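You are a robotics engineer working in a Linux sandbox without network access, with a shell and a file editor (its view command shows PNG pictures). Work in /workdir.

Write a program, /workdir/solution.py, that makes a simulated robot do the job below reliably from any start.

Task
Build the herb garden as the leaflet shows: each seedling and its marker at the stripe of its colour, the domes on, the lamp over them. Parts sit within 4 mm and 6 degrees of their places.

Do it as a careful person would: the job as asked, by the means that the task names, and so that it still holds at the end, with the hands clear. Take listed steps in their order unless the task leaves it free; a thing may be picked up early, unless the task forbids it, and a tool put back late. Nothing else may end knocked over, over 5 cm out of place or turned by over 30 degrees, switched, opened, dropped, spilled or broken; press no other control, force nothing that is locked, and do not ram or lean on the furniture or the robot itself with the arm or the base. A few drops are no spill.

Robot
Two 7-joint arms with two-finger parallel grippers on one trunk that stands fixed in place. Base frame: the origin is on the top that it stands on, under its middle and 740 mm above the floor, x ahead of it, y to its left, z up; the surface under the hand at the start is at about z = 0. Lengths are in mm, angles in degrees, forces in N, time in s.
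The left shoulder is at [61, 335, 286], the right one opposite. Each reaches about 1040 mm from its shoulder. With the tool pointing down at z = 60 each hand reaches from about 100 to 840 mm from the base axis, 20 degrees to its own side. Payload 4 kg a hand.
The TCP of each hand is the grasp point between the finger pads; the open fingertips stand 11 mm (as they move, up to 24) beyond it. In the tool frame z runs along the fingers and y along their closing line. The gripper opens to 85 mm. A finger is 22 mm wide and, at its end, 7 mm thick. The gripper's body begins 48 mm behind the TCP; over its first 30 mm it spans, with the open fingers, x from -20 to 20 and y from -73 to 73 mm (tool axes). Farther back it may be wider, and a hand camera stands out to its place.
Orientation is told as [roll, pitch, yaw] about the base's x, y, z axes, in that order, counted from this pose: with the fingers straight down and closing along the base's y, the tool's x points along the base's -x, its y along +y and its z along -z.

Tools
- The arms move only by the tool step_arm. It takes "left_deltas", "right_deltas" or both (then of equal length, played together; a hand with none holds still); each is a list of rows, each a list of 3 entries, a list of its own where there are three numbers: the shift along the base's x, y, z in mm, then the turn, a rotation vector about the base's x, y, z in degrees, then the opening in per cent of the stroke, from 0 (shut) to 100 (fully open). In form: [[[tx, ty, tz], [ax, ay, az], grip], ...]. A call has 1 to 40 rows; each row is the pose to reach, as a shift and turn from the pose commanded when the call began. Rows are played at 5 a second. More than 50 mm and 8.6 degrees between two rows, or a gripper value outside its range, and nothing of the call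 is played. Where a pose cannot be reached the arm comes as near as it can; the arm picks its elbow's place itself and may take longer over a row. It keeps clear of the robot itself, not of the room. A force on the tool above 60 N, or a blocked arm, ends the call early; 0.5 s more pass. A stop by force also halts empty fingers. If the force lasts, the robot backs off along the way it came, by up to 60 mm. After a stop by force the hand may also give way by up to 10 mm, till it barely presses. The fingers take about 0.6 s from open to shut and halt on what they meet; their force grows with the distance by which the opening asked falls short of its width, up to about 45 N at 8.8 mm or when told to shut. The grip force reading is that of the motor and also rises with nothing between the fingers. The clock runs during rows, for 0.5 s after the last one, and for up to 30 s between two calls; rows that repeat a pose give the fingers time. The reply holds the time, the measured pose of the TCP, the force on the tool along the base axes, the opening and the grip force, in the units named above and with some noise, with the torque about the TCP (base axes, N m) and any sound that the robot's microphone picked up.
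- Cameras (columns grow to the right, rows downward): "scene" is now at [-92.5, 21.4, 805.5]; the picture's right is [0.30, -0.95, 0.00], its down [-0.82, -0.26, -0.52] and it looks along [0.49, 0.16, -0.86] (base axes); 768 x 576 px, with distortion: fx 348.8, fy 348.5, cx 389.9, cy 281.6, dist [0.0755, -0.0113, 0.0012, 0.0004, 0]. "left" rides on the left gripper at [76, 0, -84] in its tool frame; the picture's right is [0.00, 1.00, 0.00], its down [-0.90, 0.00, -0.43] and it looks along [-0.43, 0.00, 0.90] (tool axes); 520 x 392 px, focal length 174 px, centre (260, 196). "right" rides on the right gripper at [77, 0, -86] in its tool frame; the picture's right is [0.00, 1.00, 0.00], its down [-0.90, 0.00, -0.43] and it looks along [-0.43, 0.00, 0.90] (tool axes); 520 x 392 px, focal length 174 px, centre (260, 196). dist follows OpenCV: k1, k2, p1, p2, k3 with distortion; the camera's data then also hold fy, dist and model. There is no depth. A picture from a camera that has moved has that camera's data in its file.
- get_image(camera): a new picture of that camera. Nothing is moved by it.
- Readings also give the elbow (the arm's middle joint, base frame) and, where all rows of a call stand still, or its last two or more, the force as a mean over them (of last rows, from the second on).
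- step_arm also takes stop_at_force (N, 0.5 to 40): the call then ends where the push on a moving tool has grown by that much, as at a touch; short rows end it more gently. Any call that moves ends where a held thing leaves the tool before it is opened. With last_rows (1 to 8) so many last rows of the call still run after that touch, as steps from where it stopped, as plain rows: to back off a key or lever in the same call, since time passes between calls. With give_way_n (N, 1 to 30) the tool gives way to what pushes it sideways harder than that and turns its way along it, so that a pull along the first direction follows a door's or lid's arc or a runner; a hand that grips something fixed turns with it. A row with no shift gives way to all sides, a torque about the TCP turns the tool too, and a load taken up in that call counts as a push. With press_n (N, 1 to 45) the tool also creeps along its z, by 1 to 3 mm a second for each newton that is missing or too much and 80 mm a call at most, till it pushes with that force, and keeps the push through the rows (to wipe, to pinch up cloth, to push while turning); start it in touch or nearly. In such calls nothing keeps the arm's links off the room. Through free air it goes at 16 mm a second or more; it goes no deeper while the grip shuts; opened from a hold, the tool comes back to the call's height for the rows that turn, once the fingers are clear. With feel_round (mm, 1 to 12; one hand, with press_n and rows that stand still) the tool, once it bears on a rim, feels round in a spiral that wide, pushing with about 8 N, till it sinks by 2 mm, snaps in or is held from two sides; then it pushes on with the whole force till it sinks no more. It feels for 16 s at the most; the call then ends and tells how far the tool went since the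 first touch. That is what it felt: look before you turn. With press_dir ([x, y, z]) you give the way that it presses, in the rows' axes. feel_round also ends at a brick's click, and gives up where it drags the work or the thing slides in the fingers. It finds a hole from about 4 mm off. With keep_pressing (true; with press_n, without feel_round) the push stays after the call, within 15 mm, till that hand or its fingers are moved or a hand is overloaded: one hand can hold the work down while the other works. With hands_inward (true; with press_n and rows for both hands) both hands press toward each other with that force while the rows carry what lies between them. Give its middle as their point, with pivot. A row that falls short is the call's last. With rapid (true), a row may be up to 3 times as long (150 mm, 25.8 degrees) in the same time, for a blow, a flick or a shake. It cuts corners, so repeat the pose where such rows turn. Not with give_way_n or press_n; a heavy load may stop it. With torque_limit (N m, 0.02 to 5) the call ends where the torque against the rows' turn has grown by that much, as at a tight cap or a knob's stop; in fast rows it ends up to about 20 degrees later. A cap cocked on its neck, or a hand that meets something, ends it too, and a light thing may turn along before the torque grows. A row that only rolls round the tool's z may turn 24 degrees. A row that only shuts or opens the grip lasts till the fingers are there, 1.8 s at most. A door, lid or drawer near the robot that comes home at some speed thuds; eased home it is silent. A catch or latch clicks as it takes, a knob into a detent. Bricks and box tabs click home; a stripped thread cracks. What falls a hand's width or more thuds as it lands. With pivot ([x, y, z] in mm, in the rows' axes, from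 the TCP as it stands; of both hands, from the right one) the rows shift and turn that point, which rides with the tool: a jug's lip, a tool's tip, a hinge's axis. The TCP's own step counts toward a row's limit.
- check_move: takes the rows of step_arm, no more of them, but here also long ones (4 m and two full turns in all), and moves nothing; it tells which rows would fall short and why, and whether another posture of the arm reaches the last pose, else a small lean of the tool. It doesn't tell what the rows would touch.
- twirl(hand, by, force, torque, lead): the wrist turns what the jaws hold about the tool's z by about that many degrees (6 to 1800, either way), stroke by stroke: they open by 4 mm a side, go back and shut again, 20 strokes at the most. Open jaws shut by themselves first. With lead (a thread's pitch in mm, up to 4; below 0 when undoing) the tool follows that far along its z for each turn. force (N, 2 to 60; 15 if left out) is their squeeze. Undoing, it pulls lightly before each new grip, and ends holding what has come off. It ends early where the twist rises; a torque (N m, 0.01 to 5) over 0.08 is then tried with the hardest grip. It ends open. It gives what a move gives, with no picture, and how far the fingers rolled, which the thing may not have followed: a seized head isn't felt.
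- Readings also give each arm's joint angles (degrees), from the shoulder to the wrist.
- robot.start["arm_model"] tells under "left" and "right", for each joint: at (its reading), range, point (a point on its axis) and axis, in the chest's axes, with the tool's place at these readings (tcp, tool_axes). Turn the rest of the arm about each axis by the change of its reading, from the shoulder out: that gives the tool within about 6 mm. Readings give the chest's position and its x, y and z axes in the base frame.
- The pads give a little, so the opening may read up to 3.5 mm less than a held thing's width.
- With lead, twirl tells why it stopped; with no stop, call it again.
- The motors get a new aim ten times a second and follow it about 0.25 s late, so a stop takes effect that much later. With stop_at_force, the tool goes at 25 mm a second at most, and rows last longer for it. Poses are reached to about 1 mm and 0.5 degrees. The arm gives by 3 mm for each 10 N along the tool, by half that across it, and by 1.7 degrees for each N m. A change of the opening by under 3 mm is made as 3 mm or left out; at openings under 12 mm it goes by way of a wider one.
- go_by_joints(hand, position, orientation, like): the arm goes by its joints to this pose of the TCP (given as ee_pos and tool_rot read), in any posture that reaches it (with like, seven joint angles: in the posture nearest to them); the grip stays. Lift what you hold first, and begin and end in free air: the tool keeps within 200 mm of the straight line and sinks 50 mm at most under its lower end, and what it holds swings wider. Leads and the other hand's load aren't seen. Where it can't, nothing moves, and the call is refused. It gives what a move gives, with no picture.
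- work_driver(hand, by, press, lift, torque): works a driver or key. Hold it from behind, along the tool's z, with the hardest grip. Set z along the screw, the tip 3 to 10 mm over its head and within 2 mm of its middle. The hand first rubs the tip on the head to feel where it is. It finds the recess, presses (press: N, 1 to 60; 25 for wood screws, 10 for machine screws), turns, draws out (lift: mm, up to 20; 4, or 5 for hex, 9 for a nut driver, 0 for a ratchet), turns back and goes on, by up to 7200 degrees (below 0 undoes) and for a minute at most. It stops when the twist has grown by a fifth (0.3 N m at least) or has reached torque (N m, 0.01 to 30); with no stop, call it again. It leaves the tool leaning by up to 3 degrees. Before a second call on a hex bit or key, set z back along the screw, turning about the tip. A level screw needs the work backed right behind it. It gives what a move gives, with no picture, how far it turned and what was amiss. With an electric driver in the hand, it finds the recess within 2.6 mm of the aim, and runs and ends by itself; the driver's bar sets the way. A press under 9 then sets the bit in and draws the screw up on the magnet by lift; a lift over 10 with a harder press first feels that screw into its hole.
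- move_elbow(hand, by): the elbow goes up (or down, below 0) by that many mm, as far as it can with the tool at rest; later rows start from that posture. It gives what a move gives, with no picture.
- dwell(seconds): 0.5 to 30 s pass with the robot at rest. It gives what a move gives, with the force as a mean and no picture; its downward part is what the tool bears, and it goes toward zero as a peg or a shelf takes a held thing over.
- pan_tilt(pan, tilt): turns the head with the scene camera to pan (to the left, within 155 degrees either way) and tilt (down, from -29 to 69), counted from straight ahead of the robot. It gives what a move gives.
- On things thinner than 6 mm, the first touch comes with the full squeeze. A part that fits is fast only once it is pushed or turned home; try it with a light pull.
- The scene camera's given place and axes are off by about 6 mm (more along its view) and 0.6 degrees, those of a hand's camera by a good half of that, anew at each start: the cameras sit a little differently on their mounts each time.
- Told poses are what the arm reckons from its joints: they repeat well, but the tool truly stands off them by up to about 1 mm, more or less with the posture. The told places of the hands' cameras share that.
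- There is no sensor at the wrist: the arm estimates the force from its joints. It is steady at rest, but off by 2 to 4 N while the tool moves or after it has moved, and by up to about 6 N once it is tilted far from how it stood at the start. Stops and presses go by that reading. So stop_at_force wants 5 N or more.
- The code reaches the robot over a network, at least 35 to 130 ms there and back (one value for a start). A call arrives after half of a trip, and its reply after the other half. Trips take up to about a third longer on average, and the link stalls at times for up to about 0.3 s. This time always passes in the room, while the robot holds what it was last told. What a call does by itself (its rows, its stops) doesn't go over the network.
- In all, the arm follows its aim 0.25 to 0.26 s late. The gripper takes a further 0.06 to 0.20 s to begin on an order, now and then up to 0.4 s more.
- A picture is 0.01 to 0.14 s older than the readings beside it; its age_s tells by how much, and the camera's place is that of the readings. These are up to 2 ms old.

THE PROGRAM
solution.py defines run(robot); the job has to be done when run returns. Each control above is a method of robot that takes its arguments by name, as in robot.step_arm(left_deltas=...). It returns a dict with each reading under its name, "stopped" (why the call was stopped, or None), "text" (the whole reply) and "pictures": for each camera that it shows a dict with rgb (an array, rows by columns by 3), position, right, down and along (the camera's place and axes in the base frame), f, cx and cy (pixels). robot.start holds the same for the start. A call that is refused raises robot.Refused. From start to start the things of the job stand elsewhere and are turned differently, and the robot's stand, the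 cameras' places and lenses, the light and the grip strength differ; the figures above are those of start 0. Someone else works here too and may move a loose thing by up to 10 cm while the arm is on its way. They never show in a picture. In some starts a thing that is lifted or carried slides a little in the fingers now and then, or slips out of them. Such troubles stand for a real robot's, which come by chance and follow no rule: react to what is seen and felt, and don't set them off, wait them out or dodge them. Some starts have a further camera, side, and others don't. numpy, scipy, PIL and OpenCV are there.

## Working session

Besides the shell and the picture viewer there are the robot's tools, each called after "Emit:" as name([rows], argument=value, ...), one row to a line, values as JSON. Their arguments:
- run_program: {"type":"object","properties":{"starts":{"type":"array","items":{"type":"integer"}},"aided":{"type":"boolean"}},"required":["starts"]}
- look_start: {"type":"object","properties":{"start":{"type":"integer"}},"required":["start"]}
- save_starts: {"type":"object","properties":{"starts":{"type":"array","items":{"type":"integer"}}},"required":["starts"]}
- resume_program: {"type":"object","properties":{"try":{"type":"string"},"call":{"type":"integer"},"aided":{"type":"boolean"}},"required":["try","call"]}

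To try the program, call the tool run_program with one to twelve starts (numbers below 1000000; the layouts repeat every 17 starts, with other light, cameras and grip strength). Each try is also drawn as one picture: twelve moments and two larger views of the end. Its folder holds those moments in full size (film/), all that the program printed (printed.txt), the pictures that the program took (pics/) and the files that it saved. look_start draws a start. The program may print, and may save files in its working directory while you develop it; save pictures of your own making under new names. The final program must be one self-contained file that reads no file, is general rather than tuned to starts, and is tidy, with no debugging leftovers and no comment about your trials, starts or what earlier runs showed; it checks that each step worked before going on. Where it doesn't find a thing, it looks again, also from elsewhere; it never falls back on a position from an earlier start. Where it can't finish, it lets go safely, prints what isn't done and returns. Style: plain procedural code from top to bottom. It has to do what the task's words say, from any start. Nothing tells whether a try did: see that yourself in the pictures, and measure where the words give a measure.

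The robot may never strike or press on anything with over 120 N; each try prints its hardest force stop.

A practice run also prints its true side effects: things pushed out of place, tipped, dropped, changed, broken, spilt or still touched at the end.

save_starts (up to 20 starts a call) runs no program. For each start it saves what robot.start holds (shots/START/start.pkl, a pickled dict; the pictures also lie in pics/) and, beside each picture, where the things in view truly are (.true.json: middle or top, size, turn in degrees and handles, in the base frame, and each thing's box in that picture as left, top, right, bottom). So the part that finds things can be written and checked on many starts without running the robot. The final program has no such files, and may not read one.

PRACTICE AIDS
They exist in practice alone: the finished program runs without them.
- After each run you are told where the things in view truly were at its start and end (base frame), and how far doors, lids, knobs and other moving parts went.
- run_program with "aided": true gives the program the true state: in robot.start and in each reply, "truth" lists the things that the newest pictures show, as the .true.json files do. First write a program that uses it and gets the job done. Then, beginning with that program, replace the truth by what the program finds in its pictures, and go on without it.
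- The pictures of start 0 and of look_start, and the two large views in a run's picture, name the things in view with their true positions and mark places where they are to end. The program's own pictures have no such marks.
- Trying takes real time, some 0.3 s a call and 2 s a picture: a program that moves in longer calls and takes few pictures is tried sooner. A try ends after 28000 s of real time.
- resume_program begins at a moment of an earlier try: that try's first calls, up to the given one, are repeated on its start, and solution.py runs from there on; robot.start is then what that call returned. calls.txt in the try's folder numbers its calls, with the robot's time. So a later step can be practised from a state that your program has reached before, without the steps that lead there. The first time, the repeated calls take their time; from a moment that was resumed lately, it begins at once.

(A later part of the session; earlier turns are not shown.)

```bash
cd /workdir; sed -n 1,520p src/f_job.py
```

```text
# ---------------------------------------------------------------- keeping track of the parts

# How far a pose may be off: on the table, in a stack, in its seat and in the fingers.
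NEARBY, ASTRAY = (3., 3., 0.7, 0.15, 0.15, 1.5), (6., 6., 0.7, 0.15, 0.15, 4.)
SNUG, LEANING = (0.8, 0.8, 0.4, 0.1, 0.1, 0.4), (0.8, 0.8, 0.4, 0.7, 0.7, 1.)
IN_PLACE, ASKEW = (2., 2., 2., 2., 2., 2.), (5., 5., 6., 7., 7., 4.)
FIRM, SHIFTED, TURNED = (1., 0.6, 1., 0.4, 1., 0.4), (5., 0.6, 5., 0.4, 1.5, 0.4), (6., 0.6, 6., 0.4, 10., 0.4)
# The tilts, and the turns about its own axis, at which a part that has fallen can come to rest.
TIPPED = {"float": [(98.8, 0.), (90., 0.)], "pot": [(76.5, 0.), (180., 0.)], "seedling": [(90., 0.), (82.4, 0.)],
          "marker": [(96.5, 0.), (90., 90.)], "dome": [(90., 0.), (180., 0.)], "post": [(90., 0.)],
          "lamp": [(90., 0.), (180., 0.)]}
# In how many directions a part fits its place.
WAYS = {"float": 24, "pot": 24, "seedling": 24, "marker": 2, "dome": 24, "post": 4}
# Where the parts that cannot stand by themselves can wait: in the rack, or a marker across the empty socket.
HOLDERS = {"marker": [("rack", pose(x, 0., 8.)) for x in RACK_SLOTS]
           + [("tank", pose(0., SOCKET_Y, 34.5, yaw)) for yaw in (0., 90.)],
           "post": [("rack", pose(RACK_POST, 0., 6.))]}


def kind_of(name):
    return name.rstrip(" 123").split()[-1]


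def is_round(name):
    return name.rstrip(" 123") in ROUND


def upright(T):
    return tilt(T) < 25


def ways(name):
    return WAYS.get(kind_of(name), 1)


def stances(name):
    """The poses in which a part can rest at the origin, the upright one first."""
    tipped = [pose(roll=angle) @ pose(yaw=spin) for angle, spin in TIPPED.get(kind_of(name), ())]
    return [np.eye(4)] + [raised(T, -apply(T, corners_of(parts[name]["model"]))[:, 2].min()) for T in tipped]


def stance_like(name, T):
    return min(stances(name), key=lambda stance: abs(tilt(stance) - tilt(T)) + 45 * abs(stance[2, 0] - abs(T[2, 0])))


def laid_flat(name, T):
    """The pose on the table that comes nearest to this one."""
    hub, stance = hub_of(parts[name]["model"]), stance_like(name, T)
    flat = pose(yaw=bearing(T[:, 2]) + 90 if abs(stance[2, 2]) < 0.9 else bearing(T[:, 0])) @ stance
    flat[:2, 3] += (apply(T, hub) - apply(flat, hub))[:2]
    return flat


def settle(name):
    """Bring the estimate of a loose part back to the height and the tilt at which it rests."""
    stance = parts[name].get("stance", np.eye(4))
    flat = parts[name]["pose"] @ inverse(stance)
    relocate(name, pose(*flat[:2, 3], 0., bearing(flat[:, 0])) @ stance)


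def recognise(view, name, spread):
    """Fit a part from where it is thought to be; the merit says how well edges and colour agree."""
    model, others = parts[name]["model"], all_but(name)
    found = fit([view], model, parts[name]["pose"], spread, others)
    # Colour says less of a part that sits in another, and nothing of a clear or a thin one.
    leniency = 0.1 if parts[name]["on"] is None else 1. if kind_of(name) in ("dome", "float") else 0.4
    found["merit"] = min(found["support"], colour_share(view, model, found["pose"], others) + leniency)
    if parts[name]["on"] is None:       # a good silhouette makes up for faint edges or a side in the shade
        score = match(view, model, found["pose"], pyramids(view, model), 0.)[0]
        found["merit"] = max(found["merit"], (found["support"] + score) / 2 - 0.05)
    found["merit"] *= found["count"] > 15
    return found


def move_stack(name, T):
    """Give a part a new pose, and with it the stack that it belongs to."""
    base = root(name)
    relocate(base, T @ inverse(parts[name]["pose"]) @ parts[base]["pose"])


def anchor(name):
    """The part by which the stack of a part is best recognised."""
    return "deck" if root(name) == root("deck") else root(name)


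def strangers(name):
    return [other for other in parts if root(other) != root(name)]


def leads(view, name, poses, around=None):
    """Scores and poses at which a view may show a part that rests as in one of these poses, best first."""
    ignore, found = explained(view, strangers(name)), []
    for T in poses:
        turns = 1 if is_round(name) and abs(T[2, 2]) > 0.99 else 20
        found += search(view, parts[name]["model"], T, turns, ignore, 3, around)
    hub = hub_of(parts[name]["model"])
    return sorted((lead for lead in found if clutter_distance(apply(lead[1], [hub])) > 0), key=rating, reverse=True)


def seek(view, name):
    """Fits of a part that may have been moved, but has not fallen."""
    before, fits = parts[name]["pose"], []
    for _, T in leads(view, name, [before], None if parts[name].get("lost") else (before[:3, 3], 250.)):
        move_stack(name, T)
        move_stack(name, recognise(view, name, ASTRAY)["pose"])
        fits.append(recognise(view, name, NEARBY))
    move_stack(name, before)
    return fits


def in_plain_view(view, name):
    return share_in_sight(view, parts[name]["model"], parts[name]["pose"], strangers(name)) > 0.42


def spot(view, name):
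    """Update a resting part and its stack from a view, also where it has been moved; whether the view shows it.

    A view of a few edges only may refine the pose, but is not trusted with a leap.
    """
    settle(root(name))
    base = anchor(name)
    best, lost = recognise(view, base, SNUG), parts[base].get("lost")
    if lost or (best["merit"] < 0.9 and in_plain_view(view, base)):
        fits = [recognise(view, base, NEARBY)]
        if lost or max(best["merit"], fits[0]["merit"]) < 0.6:
            fits += seek(view, base)
        better = [found for found in fits if found["merit"] > max(best["merit"] + 0.05, 0.55)]
        best = max(better, key=lambda found: found["merit"], default=best)
    if best["merit"] < 0.5:
        return False
    move_stack(base, best["pose"])
    parts[base]["lost"] = False
    if name != base:
        found = recognise(view, name, SNUG if name == "tank" else LEANING)
        if found["merit"] > 0.5:
            relocate(name, found["pose"])
    return True


def review(view, around):
    """Update the loose parts near a point that the view shows well."""
    for name, part in parts.items():
        near = norm(part["pose"][:2, 3] - around[:2]) < 280
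        if near and name == anchor(name) and name not in ["robot"] + carried():
            if share_in_sight(view, part["model"], part["pose"], strangers(name)) > 0.7:
                spot(view, name)


def free_holders(name):
    """The host and seat of each holder in which a part could stand."""
    taken = np.array([parts[other]["pose"][:2, 3] for other in all_but(name) if kind_of(other) in HOLDERS])
    return [(host, seat) for host, seat in HOLDERS.get(kind_of(name), ())
            if norm(taken - (parts[host]["pose"] @ seat)[:2, 3]).min() > 5]


def in_a_seat(view, name, seats):
    """Whether a view shows that a fallen part has dropped into one of these seats."""
    before = dict(parts[name])
    for host, seat in seats:
        parts[name].update(on=host, pose=parts[host]["pose"] @ seat)
        found = recognise(view, name, IN_PLACE)
        if found["merit"] > 0.65 and found["count"] > 30 and norm(difference(parts[name]["pose"], found["pose"])) < 4:
            return True
    parts[name].update(before)
    return False


def pin_down(views, name):
    """The merit, pose and stance of a fallen part as two views show it, on the table or on other things."""
    model, others, fits = parts[name]["model"], all_but(name), []
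    masks = [pyramids(view, model, explained(view, others)) for view in views]
    for _, lead in leads(views[0], name, stances(name))[:6]:
        free = triangulate(views, model, masks, lead)
        for T, spread in ((lead, ASTRAY), (laid_flat(name, free), ASTRAY), (free, ASKEW)):
            found = fit(views, model, fit(views, model, T, spread, others)["pose"], np.divide(spread, 2), others)
            score = np.mean([match(view, model, found["pose"], mask, 0.)[0] for view, mask in zip(views, masks)])
            off = difference(laid_flat(name, found["pose"]), found["pose"])
            nearly_flat = abs(off[2]) < 6 and abs(tilt(found["pose"]) - tilt(stance_like(name, found["pose"]))) < 10
            merit = (found["support"] + score) / 2 - (T is free) * (0.15 if nearly_flat else 0.04)
            if apply(found["pose"], corners_of(model))[:, 2].min() > -6:
                fits.append((merit, found["pose"], found["pose"] if T is free else T))
    return max(fits, key=rating, default=(0., None, None))


def track_down(view, name):
    """Find a fallen part from this view and from a closer one; whether it is found."""
    part = parts[name]
    for _, T in leads(view, name, stances(name))[:1]:
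        part["pose"], size = T, norm(np.ptp(corners_of(part["model"]), axis=0))
        looks = (look_at(apply(T, hub_of(part["model"])), far + size / 2, earlier=[view]) for far in (180., 230., 290.))
        close = next(filter(None, looks), None)
        merit, found, stance = pin_down([close, view], name) if close else (0., None, None)
        if merit > 0.52:
            spin = pose(yaw=(bearing(stance[2]) - 90) * (is_round(name) and not upright(stance)))
            part.update(pose=found @ spin, stance=stance @ spin)
            return True
    return False


def find(name, seats):
    """Look for a part, first where it was and then all over the table."""
    settle(root(name))
    views, last = [], np.r_[parts[name]["pose"][:2, 3], 30.]
    fallen = name not in ("tank", "rack") and parts[name]["on"] is None
    for point in [last, last] + hiding_places(last):
        view = look_at(point, 300., earlier=views[-1:])
        if view:
            views.append(view)
            if (in_a_seat(view, name, seats) or track_down(view, name)) if fallen else spot(view, name):
                parts[name]["lost"] = False
                return
    raise RuntimeError(f"the {name} is nowhere to be seen")


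def measure_load(view):
    """Update the pose of the part in the fingers, where it may have slid; false if the view speaks against it."""
    hand, name = view["hand"], load(view["hand"])
    part, grip = parts[name], view["tool"] @ pose(z=fingertip(width_of(hand)) - 8)
    narrowing = (width_of(hand) + 0.7) / part["width"] if kind_of(name) in SQUEEZE else 1.
    squeeze = inverse(part["hold"]) @ np.diag([1., narrowing, 1., 1.]) @ part["hold"]
    start, best = view["tool"] @ part["hold"] @ squeeze, None
    for spread in (FIRM, SHIFTED, TURNED):
        found = fit([view], part["model"], start, spread, all_but(name), grip)
        found["hold"] = inverse(view["tool"]) @ found["pose"] @ inverse(squeeze)
        if best is None or (best["support"] < 0.75 and found["support"] > best["support"] + 0.15):
            part["hold"], best = part["hold"] if best is None else found["hold"], found
    relocate(name, state["tool"][hand] @ best["hold"])
    return best["support"] > 0.35 or best["count"] < 12


# ---------------------------------------------------------------- choosing a grasp

# Where the fingertips meet a standing part, its width there and the sides on which the camera may stand.
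ALL_ROUND = range(0, 360, 15)
GRIPS = {
    "float": [((0, 0, 60), 7., ALL_ROUND)],
    "deck": [((x, -34, 8), 6., (90, 270)) for x in (40, -40)],
    "pot": [((0, 0, 42.5), 47., ALL_ROUND)],
    "seedling": [((0, 0, 49), 38., ALL_ROUND)],
    "marker": [((0, 0, 29), 4., (0, 180))],
    "dome": [((0, 0, 22), 56.6, ALL_ROUND)],
    "post": [((0, 0, 142), 14., (0, 90, 180, 270))],
    "lamp": [((0, LAMP_ARM, 4), 24.8, (90,))] + [((x, 0, 4), 32., (0, 180)) for x in (32, -32)]
    + [((0, LAMP_ARM, 4), 24.8, (270,))],
}
# Where a part that has tipped over can be pinched: the point, the direction of the closing line and the width.
X, Y, Z = np.eye(3)
PINCHES = {
    "float": [((0, 0, 8), X, 25.), ((0, 0, 34), X, 7.)],
    "pot": [((0, 0, 39.5), X, 56.), ((0, 0, 26), Z, 52.)],
    "seedling": [((0, 0, 44), X, 38.)],
    "marker": [((0, 0, 31), X, 34.), ((0, 0, 9), X, 14.), ((0, 0, 5), Y, 3.), ((0, 0, 42), Y, 4.)]
    + [((0, 0, 36), unit(side * X + slope * Z), width) for slope, width in ((0.4, 42.), (0.9, 44.)) for side in (-1, 1)]
    + [((0, 0, 25), Z, 50.)],
    "dome": [((0, 0, 22), X, 56.6)],
    "post": [((0, 0, z), axis, 14.) for z in (85, 40, 150) for axis in (X, Y)],
    "lamp": [((x, 0, 12.5), axis, width) for axis, width in ((Y, 32.), (Z, 25.)) for x in (45, -45)]
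    + [((0, LAMP_ARM, 12.5), X, 24.8)],
}
# How far a part goes into its place.
DEPTH = {"float": 17., "deck": 30., "pot": 38., "seedling": 48., "marker": 22., "dome": 44., "post": 37., "lamp": 20.}
LEANS = (0., 15., -15., 30., -30., 37., -37., 45., -45., 52., -52., 60.)
BEST_LEAN = {"marker": 20., "deck": -8.}    # let the camera see under the flange and past the deck
SQUEEZE = {"dome": 3.5, "pot": 7.}          # thin cups would turn oval in the full grip
PICK_GAPS, RELEASE_GAP = (16., 8.), 10.     # the narrow gap serves between close neighbours
DIP = (-1.9, 4.5)                           # the deck's pitch and roll as its first corner enters the tank
STANDOFF = 90.                              # from how far a hand comes in when a part changes hands
DETOUR = 12.                                # the cost of setting a part down on its way
PATIENCE = 60.                              # seconds of thought about the stopovers toward one place


def grips(name, T):
    """The grips for a part at this pose: a cost, a frame in the part with z up, the width and the camera's sides."""
    if upright(T):
        return [(rank, pose(*point), *more) for rank, (point, *more) in enumerate(GRIPS[kind_of(name)])]
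    up, found = T[2, :3], []
    spin = pose(yaw=(bearing(up) + 90) * is_round(name))
    for point, axis, width in PINCHES.get(kind_of(name), ()):
        closing, frame = spin[:3, :3] @ axis, pose(*point)
        if abs(closing @ up) < 0.5:
            ahead = unit(np.cross(closing, up))
            frame[:3, :3] = np.c_[ahead, closing, np.cross(ahead, closing)]
            headings = ALL_ROUND if is_round(name) and tilt(T) > 170 else (0, 180)
            cost = 3 + 12 * np.sqrt(len(found) / 3)
            found += [(cost - 0.3 * depth, frame @ pose(z=-depth), width, headings) for depth in (10., 5., 2.5)]
    return found


@functools.cache
def grasp_pose(width, heading, lean):
    """The tool's pose in the frame of a grip; a leaning pad meets the part near its lower corner."""
    shift = 6 * np.clip(lean / 25, -1, 1)
    rise = (11 - abs(shift)) * abs(np.sin(np.radians(lean)))
    return pose(0., 0., rise, heading, lean) @ CAMERA_AHEAD @ pose(-shift, 0., -fingertip(width))


def grasps(name, T):
    """The costs, tool poses in the part's frame, widths and gaps of all grasps for a part at this pose."""
    rows = []
    for (cost, grip, width, headings), lean in itertools.product(grips(name, T), LEANS):
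        off = abs(lean - BEST_LEAN.get(kind_of(name), 0.) * upright(T))
        cost += 0.15 * off + 0.004 * off ** 2
        rows += [(cost + PICK_GAPS[0] - gap, grip @ grasp_pose(width, heading, lean), width, gap)
                 for heading in headings for gap in PICK_GAPS]
    return [np.array(column) for column in zip(*rows)]


def effort(hand, T):
    """A cost, from the arm's posture, for coming straight down to these poses; over 100 is out of reach."""
    azimuth, radius = to_polar(hand, T)[:2]
    cost = np.maximum(strain(hand, T), strain(hand, raised(T, 90.)))
    return cost + 0.02 * np.maximum(radius - 480, 0) + 0.1 * np.maximum(abs(azimuth) - 55, 0)


def crowding(hand, T, opening, obstacles, least=0.3):
    """A cost for what stands near the way straight down to a pose; 100 where it leaves less than the least room."""
    if margins(hand, [T], opening, (), obstacles).min() < least:
        return 100.
    spare = margins(hand, [raised(T, height) for height in (7., 35., 90., 150.)], opening, (), obstacles).min()
    return 100. if spare < least else 5 * max(0., 7. - spare)


def skyline(point):
    """The height that clears the garden near a point, and all loose parts anywhere."""
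    near = norm(point[:2] - parts["tank"]["pose"][:2, 3]) < 300
    return max([85.] + [top(name) for name in parts if near and root(name) == "tank" and name != "post"])


def hover(T):
    """The pose above a grasp from which the part is looked at."""
    return raised(T, max(45., skyline(T[:3, 3]) + 40 - T[2, 3]))


def turns_of(name):
    return np.array([pose(yaw=turn) for turn in np.linspace(0., 360., ways(name), endpoint=False)])


def seatings(hand, name, seat, tools, headings):
    """The costs and the tool's poses for setting a part down, by grasp and by the part's turn in its seat."""
    ends = seat @ turns_of(name) @ tools[:, None]
    lean = 180 - tilt(ends)
    costs = effort(hand, ends) + 0.02 * lean + 0.5 * np.maximum(lean - 45, 0) + 100 * (lean > 68)
    if name == "deck":
        costs += strain(hand, seat @ pose(0., 0., 0., 0., *DIP) @ tools[:, None])
    return costs + 0.015 * abs(to_polar(hand, ends)[3] - headings[:, None]), ends


def best_turn(hand, name, seat, grasp, width):
    """The least cost of setting a part down from one grasp, and the part's turn in its seat."""
    costs, ends = seatings(hand, name, seat, grasp[None], to_polar(hand, state["tool"][hand][None])[3])
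    costs = [cost + (cost < 100 and crowding(hand, end, width + RELEASE_GAP, all_but(name), -2.))
             for cost, end in zip(costs[0], ends[0])]
    return min(costs), turns_of(name)[np.argmin(costs)]


def repeats(poses, others):
    """For each tool pose, how many of the others are nearly the same."""
    return (norm((np.reshape(others, (-1, 1, 4, 4)) - poses) @ [30., 0., 50., 1.]) < 25).sum(0)


def picks(hand, name, start):
    """The grasps of a part at this pose, with the costs of bringing a hand there."""
    costs, tools, widths, gaps = grasps(name, start)
    turn = to_polar(hand, start @ tools)[3] - to_polar(hand, state["tool"][hand])[3]
    costs += effort(hand, start @ tools) + rests(hand) + 0.01 * abs(turn) + 5 * repeats(start @ tools, state["tried"])
    return costs, tools, widths, gaps


def pairings(name, start, seat, least):
    """Ways to take a part and set it down, cheapest first by the arms' postures."""
    found = []
    for hand in HANDS:
        costs, tools, widths, gaps = picks(hand, name, start)
        near = np.flatnonzero(costs < least)
        totals, ends = seatings(hand, name, seat, tools[near], to_polar(hand, start @ tools[near])[3])
        totals += costs[near, None]
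        found += [(totals[k, turn], hand, tools[near[k]], widths[near[k]], gaps[near[k]], ends[k, turn])
                  for k, turn in np.argwhere(totals < least)]
    return sorted(found, key=rating)


def choose_grasp(name, start, seat, known, least=100.):
    """The cost, hand, grasp, width and gap that serve best at a part's start, on its way and at its seat, or None.

    known: the crowding at the poses that have been examined before.
    """
    best, dead_ends, others = None, 0, all_but(name)
    for cost, hand, grasp, width, gap, end in pairings(name, start, seat, least):
        if cost >= least or dead_ends > 5:
            break
        stops = ((start @ grasp, width + gap, parts), (end, width + RELEASE_GAP, others))
        checks = {(hand, opening, np.rint(20 * T).astype(int).tobytes()): (T, opening, obstacles)
                  for T, opening, obstacles in stops}
        for key in sorted(checks, key=lambda key: key not in known):
            if cost < least and key not in known:
                known[key] = crowding(hand, *checks[key])
            cost += known.get(key, 0.)
        if cost < least:
            lifted, cargo = raised(start @ grasp, 70.), apply(inverse(grasp), cargo_points(name))
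            if (any(routes(hand, state["rest"][hand], hover(start @ grasp), width + gap))
                    and any(routes(hand, lifted, raised(end, 70.), width, cargo, others))):
                least, best = cost, (cost, hand, grasp, width, gap)
            else:
                dead_ends += 1
    return best


def stopovers(name, near, stance):
    """Hosts and seats at which a part can be set down for a while; places on the table belong to the robot."""
    if upright(stance) and kind_of(name) in HOLDERS:
        return free_holders(name)
    footprint = apply(stance, cargo_points(name)) * [1, 1, 0] + [0., 0., 25.]
    yaws = [0.] if is_round(name) and upright(stance) else np.arange(0., 360., 45.)
    spots = sorted(itertools.product(np.arange(140., 560., 60.), np.arange(-660., 700., 60.)),
                   key=lambda spot: norm(spot - near[:2]))
    places = (pose(x, y, 0., yaw) for x, y in spots for yaw in yaws)
    free = (("robot", place @ stance) for place in places if room(apply(place, footprint), all_but(name)).min() > 24)
    return list(itertools.islice(free, 160))


def out_of_reach(name):
    """Give up a plan; a loose part is then looked at anew."""
    if parts[name]["on"] is None:
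        mark_lost(name)
    raise RuntimeError("no hand can take it to its place")


def plan_move(name, host, seat):
    """The hand, grasp, width, gap, host and seat of a standing part's next move: to its place, or to a stopover."""
    start, goal, known, begun = parts[name]["pose"], parts[host]["pose"] @ seat, {}, time.process_time()
    best, target = choose_grasp(name, start, goal, known), (host, seat)
    least = best[0] - DETOUR if best else 200.
    for number, (stop, place) in enumerate(stopovers(name, (2 * start[:3, 3] + goal[:3, 3]) / 3, np.eye(4))):
        if least < 12 + number / 3 or time.process_time() > begun + PATIENCE:
            break
        there = parts[stop]["pose"] @ place
        second = choose_grasp(name, there, goal, known, min(least - 3, 100.))
        first = second and choose_grasp(name, start, there, known, min(least - second[0], 100.))
        if first:
            least, best, target = first[0] + second[0], first, (stop, place)
    return best[1:] + target if best else out_of_reach(name)


def fingers_apart(grasp, width, other_grasp, opening):
    """The least room between a hand that holds a part and an open one that comes or goes, by their grasps."""
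    boxes = np.sort(sum(finger_spans(width), HAND_BODY))
    points = np.vstack([apply(inverse(grasp) @ other_grasp @ pose(z=-back), hand_points(opening)[:, :3])
                        for back in (0., 25., 50.)])[:, None]
    return np.maximum(boxes[..., 0] - points, points - boxes[..., 1]).max(2).min()


def takeovers(name, taker, pinch, span, goal):
    """The costs, grasps, widths and gaps with which a hand can take a part out of a pinch and set it down."""
    costs, tools, widths, gaps = grasps(name, np.eye(4))
    costs += np.minimum(seatings(taker, name, goal, tools, 0 * costs)[0].min(1), 60.)
    for k in np.argsort(costs):
        apart = fingers_apart(pinch, span, tools[k], widths[k] + gaps[k])
        if apart > 2.5 and fingers_apart(tools[k], widths[k], pinch, span + RELEASE_GAP) > 2.5:
            onward = min(best_turn(taker, name, goal, tools[k], widths[k])[0], 100.)
            yield costs[k] + 0.5 * onward + 3 * max(0., 7. - apart), tools[k], widths[k], gaps[k]


def plan_meeting(name, giver, pinch, span, goal):
    """The cost, the pose in which the giver holds a part out, and the other hand's grasp, width and gap; or None."""
    taker, back, plans = partner(giver), pose(z=-STANDOFF), []
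    turns = np.array([pose(yaw=SIDE[taker] * yaw, pitch=lean) @ pose(yaw=spin) for yaw in range(40, 150, 25)
                      for lean in range(15, 130, 15) for spin in range(0, 360, 20)]) @ pose(*-pinch[:3, 3])
    spots = np.array([pose(*spot) for spot in itertools.product((340, 420, 500), (-90, 0, 90), (250, 320))])
    places, cargo = (spots[:, None] @ turns).reshape(-1, 4, 4), apply(inverse(pinch), cargo_points(name))
    for cost, grasp, width, gap in itertools.islice(takeovers(name, taker, pinch, span, goal), 16):
        for hand, tools in ((giver, places @ pinch), (taker, places @ grasp)):
            inward = -SIDE[hand] * tools[:, 1, 2]
            cost += np.maximum(strain(hand, tools), strain(hand, tools @ back)) + 200 * (inward < 0.2)
            cost += 0.003 * (180 - tilt(tools)) ** 2 + 0.02 * abs(posture(hand, tools)[0][:, [4, 6]]).sum(1)
        plans += [(cost[k], places[k], grasp, width, gap) for k in np.argsort(cost)[:8] if cost[k] < 250]
    for cost, place, grasp, width, gap in sorted(plans, key=rating):
        offer, ready = place @ pinch, place @ grasp @ back
        spare = min(margins(giver, [offer, offer @ back], span, cargo, all_but(name)).min(),
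                    margins(taker, [place @ grasp, ready], width + gap).min())
        if (spare > 15 and max(strain(giver, offer), strain(taker, ready)) < 60
                and any(routes(giver, offer @ back, state["rest"][giver], other=place @ grasp))
                and any(routes(taker, state["rest"][taker], ready, other=offer))):
            return cost, offer, grasp, width, gap
    return None


def plan_pinch(name, goal):
    """The cost, hand, grasp, width and gap for a lying part, which the other hand is to take to its goal; or None."""
    start, plans = parts[name]["pose"], []
    for hand in HANDS if grips(name, start) else ():
        free = [(cost + crowding(hand, start @ grasp, width + gap, parts), grasp, width, gap)
                for cost, grasp, width, gap in zip(*picks(hand, name, start)) if cost < 100]
        examined = []
        for cost, grasp, width, gap in sorted(free, key=rating):
            if cost < 100 and len(examined) < 4 and not repeats(grasp, examined):
                examined.append(grasp)
                if any(routes(hand, state["rest"][hand], hover(start @ grasp), width + gap)):
                    meeting = plan_meeting(name, hand, grasp, width, goal)
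                    plans.append((2 * cost + (meeting[0] if meeting else 300.), hand, grasp, width, gap))
    return min(plans, key=rating, default=None)


def plan_drag(name):
    """The hand, its pose and the shift with which shut fingertips draw a lying part into the open; or None."""
    model, start = parts[name]["model"], parts[name]["pose"]
    over = apply(start, model[0]["middle"]) + [0., 0., 100.]
    crest = over - Z * depths((over - Z)[None], over, model, start)
    footprint = apply(start, cargo_points(name)) * [1, 1, 0] + 25 * Z
    tools = np.array([pose(*crest) @ grasp_pose(0., heading, lean) for heading in ALL_ROUND for lean in LEANS])
    plans = []
    for hand, shift in itertools.product(HANDS, 55 * spokes(16)):
        rooms = [room(footprint + share * shift, all_but(name)).min() for share in np.linspace(0., 1., 6)]
        if min(rooms) > min(rooms[0], 5.) - 1 and off_table(footprint + shift).max() < -20:
            costs = effort(hand, tools) + effort(hand, pose(*shift) @ tools) + 0.3 * abs(tilt(tools) - 155)
            costs += 2 * (25 - rooms[-1]) + 0.1 * abs(crest[0] + shift[0] - 380)
            plans += [(cost, hand, T, shift) for cost, T in zip(costs, tools) if cost < 100]
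    for _, hand, T, shift in sorted(plans, key=rating)[:1500]:
        if (all(crowding(hand, displaced(T, share * shift), 0., all_but(name), 3.) < 100 for share in (0., 0.5, 1.))
```

```bash
cd /workdir; sed -n 520,920p src/f_job.py
```

```text
        if (all(crowding(hand, displaced(T, share * shift), 0., all_but(name), 3.) < 100 for share in (0., 0.5, 1.))
                and any(routes(hand, state["rest"][hand], hover(T), 0.))):
            return hand, T, shift
    return None


# ---------------------------------------------------------------- picking up and setting in

def withdraw(hand, height):
    """Go straight up, gently at first."""
    here = state["aim"][hand]
    follow(hand, line(here, raised(here, 12.), 5.) + line(raised(here, 12.), raised(here, height), 18.))


def give_up(name, reason):
    """Break off; the part and its stack are then looked for anew."""
    parts[anchor(name)]["lost"] = True
    if kind_of(name) in HOLDERS:
        mark_lost(name)
    raise RuntimeError(reason)


def look_again(hand, name):
    """Update a part from the camera of the hand that is about to take it."""
    view = snapshot(hand)
    if not spot(view, name) and in_plain_view(view, anchor(name)):
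        give_up(name, "it is no longer where it was")
    return view


def take_hold(name, hand, grasp, width, gap):
    """Close the fingers on a part; whether they hold it. One that has tipped over may be held anyhow."""
    slide(hand, parts[name]["pose"] @ grasp, 3.)
    set_grip(hand, width - SQUEEZE.get(kind_of(name), STROKE))
    if not holds(hand):
        follow(hand, [state["aim"][hand]] * 2)
    anyhow = parts[name]["on"] is None and not upright(parts[name]["pose"])
    if not holds(hand) or not (anyhow or -SQUEEZE.get(kind_of(name), 6.) < width_of(hand) - width < 2.5):
        set_grip(hand, width + gap)
        return False
    off = difference(np.eye(4), inverse(state["tool"][hand]) @ parts[name]["pose"] @ grasp)
    hold = twist(off * [1, 0, 1, 0, 1, 0]) @ inverse(grasp)
    parts[name].update(on=hand, pose=state["tool"][hand] @ hold, hold=hold, width=max(width, width_of(hand)))
    return True


def pick_up(name, hand, grasp, width, gap):
    """Look at a part from above, take it with this grasp and lift it."""
    planned = parts[name]["pose"] @ grasp
    state["tried"].append(planned)
    state["grip"][hand] = min(100., 100 * (width + gap) / STROKE)
    travel(hand, hover(planned))
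    review(look_again(hand, name), planned[:3, 3])
    goal = parts[name]["pose"] @ grasp
    if norm(difference(planned, goal)) > 12 or margins(hand, [goal], width + gap).min() < -1:
        raise RuntimeError("it, or something beside it, is not where it was first seen")
    slide(hand, raised(goal, state["tool"][hand][2, 3] - goal[2, 3]))
    if creep(hand, raised(goal, 4.)):
        withdraw(hand, 60.)
        give_up(name, "the fingers met something on the way down")
    look_again(hand, name)
    if norm(difference(goal, parts[name]["pose"] @ grasp)[:3]) > 6:
        raise RuntimeError("it is not between the fingers")
    if not take_hold(name, hand, grasp, width, gap):
        give_up(name, "the fingers did not get hold of it")
    withdraw(hand, 60.)


def drag_clear(name, hand, start, shift):
    """Press on a lying part with shut fingertips and draw it along the table."""
    state["grip"][hand] = 0.
    travel(hand, hover(start))
    slide(hand, raised(start, 25.), 15.)
    creep(hand, raised(start, -6.), 2.5, 6.)
    mark_lost(name)
    creep(hand, raised(state["aim"][hand], -2.5), 1.25, 12.)
    creep(hand, displaced(state["aim"][hand], shift), 5., 15.)
    withdraw(hand, 70.)


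def hand_over(giver, goal):
    """Pass a part that was taken up lying to the other hand, which grasps it as if it stood; returns that hand."""
    name, taker = load(giver), partner(giver)
    if not measure_load(snapshot(giver)):
        raise RuntimeError("it does not sit in the fingers as it should")
    meeting = plan_meeting(name, giver, inverse(held(giver)), width_of(giver), goal)
    if meeting is None:
        raise RuntimeError("the other hand cannot take it over from this hold")
    _, offer, grasp, width, gap = meeting
    travel(giver, offer)
    measure_load(snapshot(giver))
    state["grip"][taker] = min(100., 100 * (width + gap) / STROKE)
    ready, loose = parts[name]["pose"] @ grasp @ pose(z=-STANDOFF), width_of(giver) + RELEASE_GAP
    go(taker, ready)
    for short in (45., 8.):
        stopped = creep(taker, parts[name]["pose"] @ grasp @ pose(z=-short))
        found = recognise(snapshot(taker), name, IN_PLACE)
        if stopped:
            break
        if found["merit"] > 0.45:
            relocate(name, found["pose"])
    if stopped or not take_hold(name, taker, grasp, width, gap):
        slide(taker, ready, 15.)
        raise RuntimeError("the other hand did not get hold of it")
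    parts[name]["stance"] = np.eye(4)
    set_grip(giver, loose)
    slide(giver, state["aim"][giver] @ pose(z=-STANDOFF), 12.)
    retire(giver)
    return taker


def take_aim(view, host):
    """Measure in one picture the load and the part that is to take it; whether that part is seen."""
    if not measure_load(view) and host != "robot":
        raise RuntimeError("it does not sit in the fingers as it should")
    return host == "robot" or spot(view, host)


def look_past(view, host):
    """Take aim from a little aside, where the load hides least of its host; whether the host is seen."""
    hand, here, wanted = view["hand"], state["aim"][view["hand"]], [parts[host], parts[anchor(host)]]
    shifts = 110 * spokes(8) + [0., 0., 15.]
    shown = [sum(share_in_sight(view, part["model"], displaced(part["pose"], -shift), carried()) for part in wanted)
             for shift in shifts]
    first = dict(view, clear=view["clear"] & ~silhouettes(view, carried()))
    for aside in (displaced(here, shift) for shift in shifts[np.argsort(shown)[::-1]]):
        spare = margins(hand, [aside], width_of(hand), cargo_of(hand)).min()
        if strain(hand, aside) < strain(hand, here) + 20 and spare > 15 and way_to(hand, aside):
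            go(hand, aside)
            second = snapshot(hand)
            seen = take_aim(second, host)
            if host == "post":      # it has play in its socket, and only both views together tell how it leans
                found = fit([first, second], parts[host]["model"], parts[host]["pose"], LEANING, all_but(host))
                relocate(host, found["pose"] if found["support"] > 0.5 else parts[host]["pose"])
            go(hand, here)
            return seen
    return False


def over_seat(hand, host, seat, height):
    """The tool's pose at which its load is this high above a seat."""
    return raised(parts[host]["pose"] @ seat, height) @ inverse(held(hand))


def handiest(hand, host, seat):
    """The seat turned in the way that suits the hand and its present hold best; None if no way will do."""
    name = load(hand)
    cost, turn = best_turn(hand, name, parts[host]["pose"] @ seat, inverse(held(hand)), parts[name]["width"])
    return seat @ turn if cost < 100 else None


def carry_over(hand, host, seat, depth):
    """Bring the load over a seat until a picture agrees; returns the seat as it is to be taken."""
    for trip in range(6):
        turned, place = handiest(hand, host, seat), (parts[host]["pose"] @ seat)[:3, 3]
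        if turned is None:
            raise RuntimeError("its place cannot be reached with this hold")
        goal = over_seat(hand, host, turned, max(depth + 25, skyline(place) + 18 - place[2]))
        if trip and norm(difference(state["tool"][hand], goal)) < 12:
            slide(hand, raised(goal, -10.))
            return turned
        travel(hand, goal)
        view = snapshot(hand)
        seen = take_aim(view, host)
        if host != "robot" and not (seen and in_plain_view(view, anchor(host))):
            if not look_past(view, host) and not seen:
                break
    parts[anchor(host)]["lost"] = True
    raise RuntimeError(f"the {host} is not where it was")


def corner_first(hand, host, seat):
    """Dip one corner of the deck into the tank, draw it against the walls and level the deck.

    Returns the seat as it then lies, or None if the deck met something.
    """
    corner = pose(-135., -57.5)
    for shift, z, pitch, roll in ((0., 18., 0., 0.), (2.5, 14., 0., 0.), (2.5, 4., *DIP), (-1.3, 4., *DIP),
                                  (-1.3, 4., DIP[0], 0.), (-1.1, 4., 0., 0.)):
        tipped = seat @ corner @ pose(shift, shift, z, 0., pitch, roll) @ inverse(corner)
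        here, goal = state["aim"][hand], over_seat(hand, host, tipped, 0.)
        if follow(hand, spaced(lambda u: displaced(here, u * difference(here, goal)), 2.5, 1.), stop_at_force=8.):
            return None
    return seat @ pose(-0.8, -0.8)


def press_down(hand, host, seat):
    """Lower the load to a touch; whether there was one.

    A dome slides in the fingers before its touch is felt, and the deck may pivot in them unfelt.
    """
    if kind_of(load(hand)) == "dome":
        creep(hand, over_seat(hand, host, seat, -3.), 2.5, 7.)
        return True
    touched = creep(hand, over_seat(hand, host, seat, -8.), 2.5, 7.)
    if load(hand) == "deck":
        measure_load(snapshot(hand))
    return bool(touched)


def lower_home(hand, host, seat, depth, attempt):
    """Lower the load into its seat, farther aside with each attempt; if it does not go home, lift it again."""
    name, view = load(hand), snapshot(hand)
    take_aim(view, host)
    if host == "post" and share_in_sight(view, parts[host]["model"], parts[host]["pose"], carried()) < 0.95:
        look_past(view, host)
    reach, angle = 0.6 * np.sqrt(max(attempt - 1, 0)), 2.4 * attempt
    tried = seat @ pose(reach * np.cos(angle), reach * np.sin(angle))
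    slide(hand, over_seat(hand, host, tried, depth + 3), 3.)
    if name == "deck" and host == "tank":
        tried = corner_first(hand, host, tried)
    touched = tried is not None and press_down(hand, host, tried)
    off = difference(parts[host]["pose"] @ seat, parts[name]["pose"])
    height = off[2]
    if touched and (host == "robot" or (height < 4 and norm(off[3:5]) < 2.2)):
        return True
    if 1.5 < abs(height - depth) < 8 and kind_of(name) in HOLDERS and host != "rack":
        # The touch tells how far along the camera's line of sight the tip really is.
        sight = parts[name]["pose"][:3, 3] - (state["tool"][hand] @ inverse(state["tool_in_camera"][hand]))[:3, 3]
        relocate(name, displaced(parts[name]["pose"], sight * (depth - height) / sight[2]))
        parts[name]["hold"], height = held(hand), depth
    slide(hand, raised(state["aim"][hand], max(depth - height, 0.) + 7), 4.)
    return False


def set_in(hand, host, seat):
    """Carry the load over its seat, lower it home, let go and rise."""
    name = load(hand)
    depth = DEPTH[kind_of(name)] if host != "robot" else 0.
    for attempt in range(12):
        if attempt % 4 == 0:
            turned = carry_over(hand, host, seat, depth)
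            if creep(hand, over_seat(hand, host, turned, depth + 7)):
                raise RuntimeError("it met something above its place")
        if lower_home(hand, host, turned, depth, attempt):
            parts[name].update(on=host if host != "robot" else None, pose=parts[host]["pose"] @ seat, stance=seat)
            set_grip(hand, parts[name]["width"] + RELEASE_GAP)
            withdraw(hand, 55.)
            return
    raise RuntimeError("it does not go into its place")


def sits(view, name, host, seat):
    """Whether a part is in its seat, by this view or by further ones; if not, it is noted as askew or lost."""
    # The deck on the tank's rim leans but little; the lamp hangs on a post that has play in its socket.
    aside, above, turn = {"deck": (3.5, 3., 2.), "lamp": (9., 8., 7.)}.get(name, (3.5, 4., 5.))
    views, askew = [view], None
    while view:
        spot(view, host)
        expected = parts[host]["pose"] @ seat
        relocate(name, expected)
        for spread in (IN_PLACE, ASKEW):
            found = recognise(view, name, spread)
            off = difference(expected, found["pose"])
            if found["merit"] > 0.55 and norm(off[:2]) < aside and abs(off[2]) < above and norm(off[3:]) < turn:
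                return True
            if found["merit"] > (askew["merit"] if askew else 0.55):
                askew = found
        view = len(views) < 3 and look_at(apply(expected, parts[name]["model"][0]["middle"]), 240., earlier=views)
        views.append(view)
    if askew:
        relocate(name, askew["pose"])
    else:
        mark_lost(name)
    return False


def put_down(hand):
    """Set the load down at a stopover; failing that, lower it where it is until it rests, and let go."""
    name = load(hand)
    stance = stance_like(name, parts[name].get("stance", np.eye(4)))
    for host, seat in stopovers(name, state["tool"][hand][:3, 3], stance):
        if handiest(hand, host, seat) is not None:
            if succeeds(name, set_in, hand, host, seat):
                return
            break
    if load(hand):
        lowest = apply(parts[name]["pose"], cargo_points(name))[:, 2].min()
        creep(hand, raised(state["aim"][hand], -lowest - 3), force=6.)
        mark_lost(name)
        set_grip(hand, width_of(hand) + RELEASE_GAP)
        withdraw(hand, 70.)


def free_hand(hand):
    """After a trouble: rise clear and get rid of the load."""
    if not rests(hand) and state["tool"][hand][2, 3] < 260:
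        withdraw(hand, 60.)
    if load(hand):
        put_down(hand)


def succeeds(name, action, *arguments):
    """Carry out an action on a part, and say so if it fails."""
    try:
        action(*arguments)
        return True
    except (RuntimeError, state["robot"].Refused) as trouble:
        print(f"{name}: {trouble}")
        return False


# ---------------------------------------------------------------- the job

FLOAT_Z, DECK_Z, POT_Z, SEEDLING_Z, MARKER_Z, DOME_Z, POST_Z, LAMP_Z = 8., 52., -32., -28., -16., 9., 20., 170.


def leaflet(herbs):
    """The leaflet's steps: each part, the part that takes it and its pose there."""
    stations = list(enumerate(zip(STATIONS, herbs), 1))
    return ([("float", "tank", pose(*RING, FLOAT_Z)), ("deck", "tank", pose(z=DECK_Z))]
            + [(f"pot {i}", "deck", pose(x, HOLE_Y, POT_Z)) for i, (x, _) in stations]
            + [(herb + " seedling", "deck", pose(x, HOLE_Y, SEEDLING_Z)) for _, (x, herb) in stations]
            + [(herb + " marker", "deck", pose(x, SLOT_Y, MARKER_Z)) for _, (x, herb) in stations]
            + [(f"dome {i}", "deck", pose(x, HOLE_Y, DOME_Z)) for i, (x, _) in stations]
            + [("post", "tank", pose(0., SOCKET_Y, POST_Z)), ("lamp", "post", pose(0., -LAMP_ARM, LAMP_Z))])


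def take_up(name, goal):
    """Get a lying part into a hand, held as if it had stood; returns that hand, or None if it was only drawn clear."""
    pinch = plan_pinch(name, goal)
    on_table = abs(difference(laid_flat(name, parts[name]["pose"]), parts[name]["pose"])[2]) < 5
    awkward = not pinch or (pinch[0] > 80 and len(state["tried"]) < 3)
    drag = on_table and awkward and plan_drag(name)
    if drag:
        state["tried"].append(drag[1])
        return drag_clear(name, *drag)
    if not pinch:
        out_of_reach(name)
    pick_up(name, *pinch[1:])
    return hand_over(pinch[1], goal)


def fetch(name, host, seat):
    """Take a part to its seat, by way of stopovers if need be, and make sure that it sits."""
    for _ in range(4):
        for lost in [other for other in parts if parts[other].get("lost")]:
            find(lost, free_holders(lost) + [(host, seat)] * (lost == name))
        if upright(parts[name]["pose"]):
            hand, *pick, stop, place = plan_move(name, host, seat)
            pick_up(name, hand, *pick)
        else:
            hand, stop, place = take_up(name, parts[host]["pose"] @ seat), host, seat
        if hand:
            set_in(hand, stop, place)
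        if hand and place is seat:
            if not sits(snapshot(hand), name, host, seat):
                raise RuntimeError("it does not sit right")
            return
    raise RuntimeError("it gets no nearer to its place")


def install(name, host, seat):
    """Do one step of the leaflet, starting it anew after a trouble; whether it is done."""
    state["tried"] = []
    for _ in range(10):
        if succeeds(name, fetch, name, host, seat):
            return True
        for hand in HANDS:
            succeeds(name, free_hand, hand)
    return False


def inspect(steps):
    """Look at the finished garden; the steps whose part is in sight but no longer in its seat."""
    view, amiss = look_at(apply(parts["deck"]["pose"], [0., 0., 40.]), 330.), []
    for name, host, seat in steps if view else []:
        outermost, part = kind_of(name) in ("marker", "dome", "lamp"), parts[name]
        if outermost and share_in_sight(view, part["model"], part["pose"], all_but(name)) > 0.5:
            amiss += [] if sits(view, name, host, seat) else [(name, host, seat)]
    return amiss


def build():
    steps = leaflet(survey())
    for number, step in enumerate(steps):
        if not install(*step):
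            raise RuntimeError("not done: " + ", ".join(name for name, _, _ in steps[number:]))
    amiss = [step[0] for step in inspect(steps) if not install(*step)]
    if amiss:
        raise RuntimeError("not in place: " + ", ".join(amiss))


def begin(robot):
    state.update(robot=robot, tool={}, aim={}, rest={}, grip={hand: 100. for hand in HANDS}, calibrated=False,
                 mount={hand: np.eye(4) for hand in HANDS}, offsets={hand: [] for hand in HANDS}, tool_in_camera={},
                 free=np.zeros(len(GRID), bool), bare=np.zeros(len(GRID), bool))
    parts.clear()
    parts["robot"] = dict(model=MODELS["robot"], pose=np.eye(4), on=None)
    take_readings(robot.start)


def run(robot):
    begin(robot)
    if succeeds("The herb garden is not finished", build):
        print("The herb garden is built.")
    if "table" in state:
        for hand in HANDS:
            succeeds(f"The {hand} hand is not at rest", retire, hand)
```

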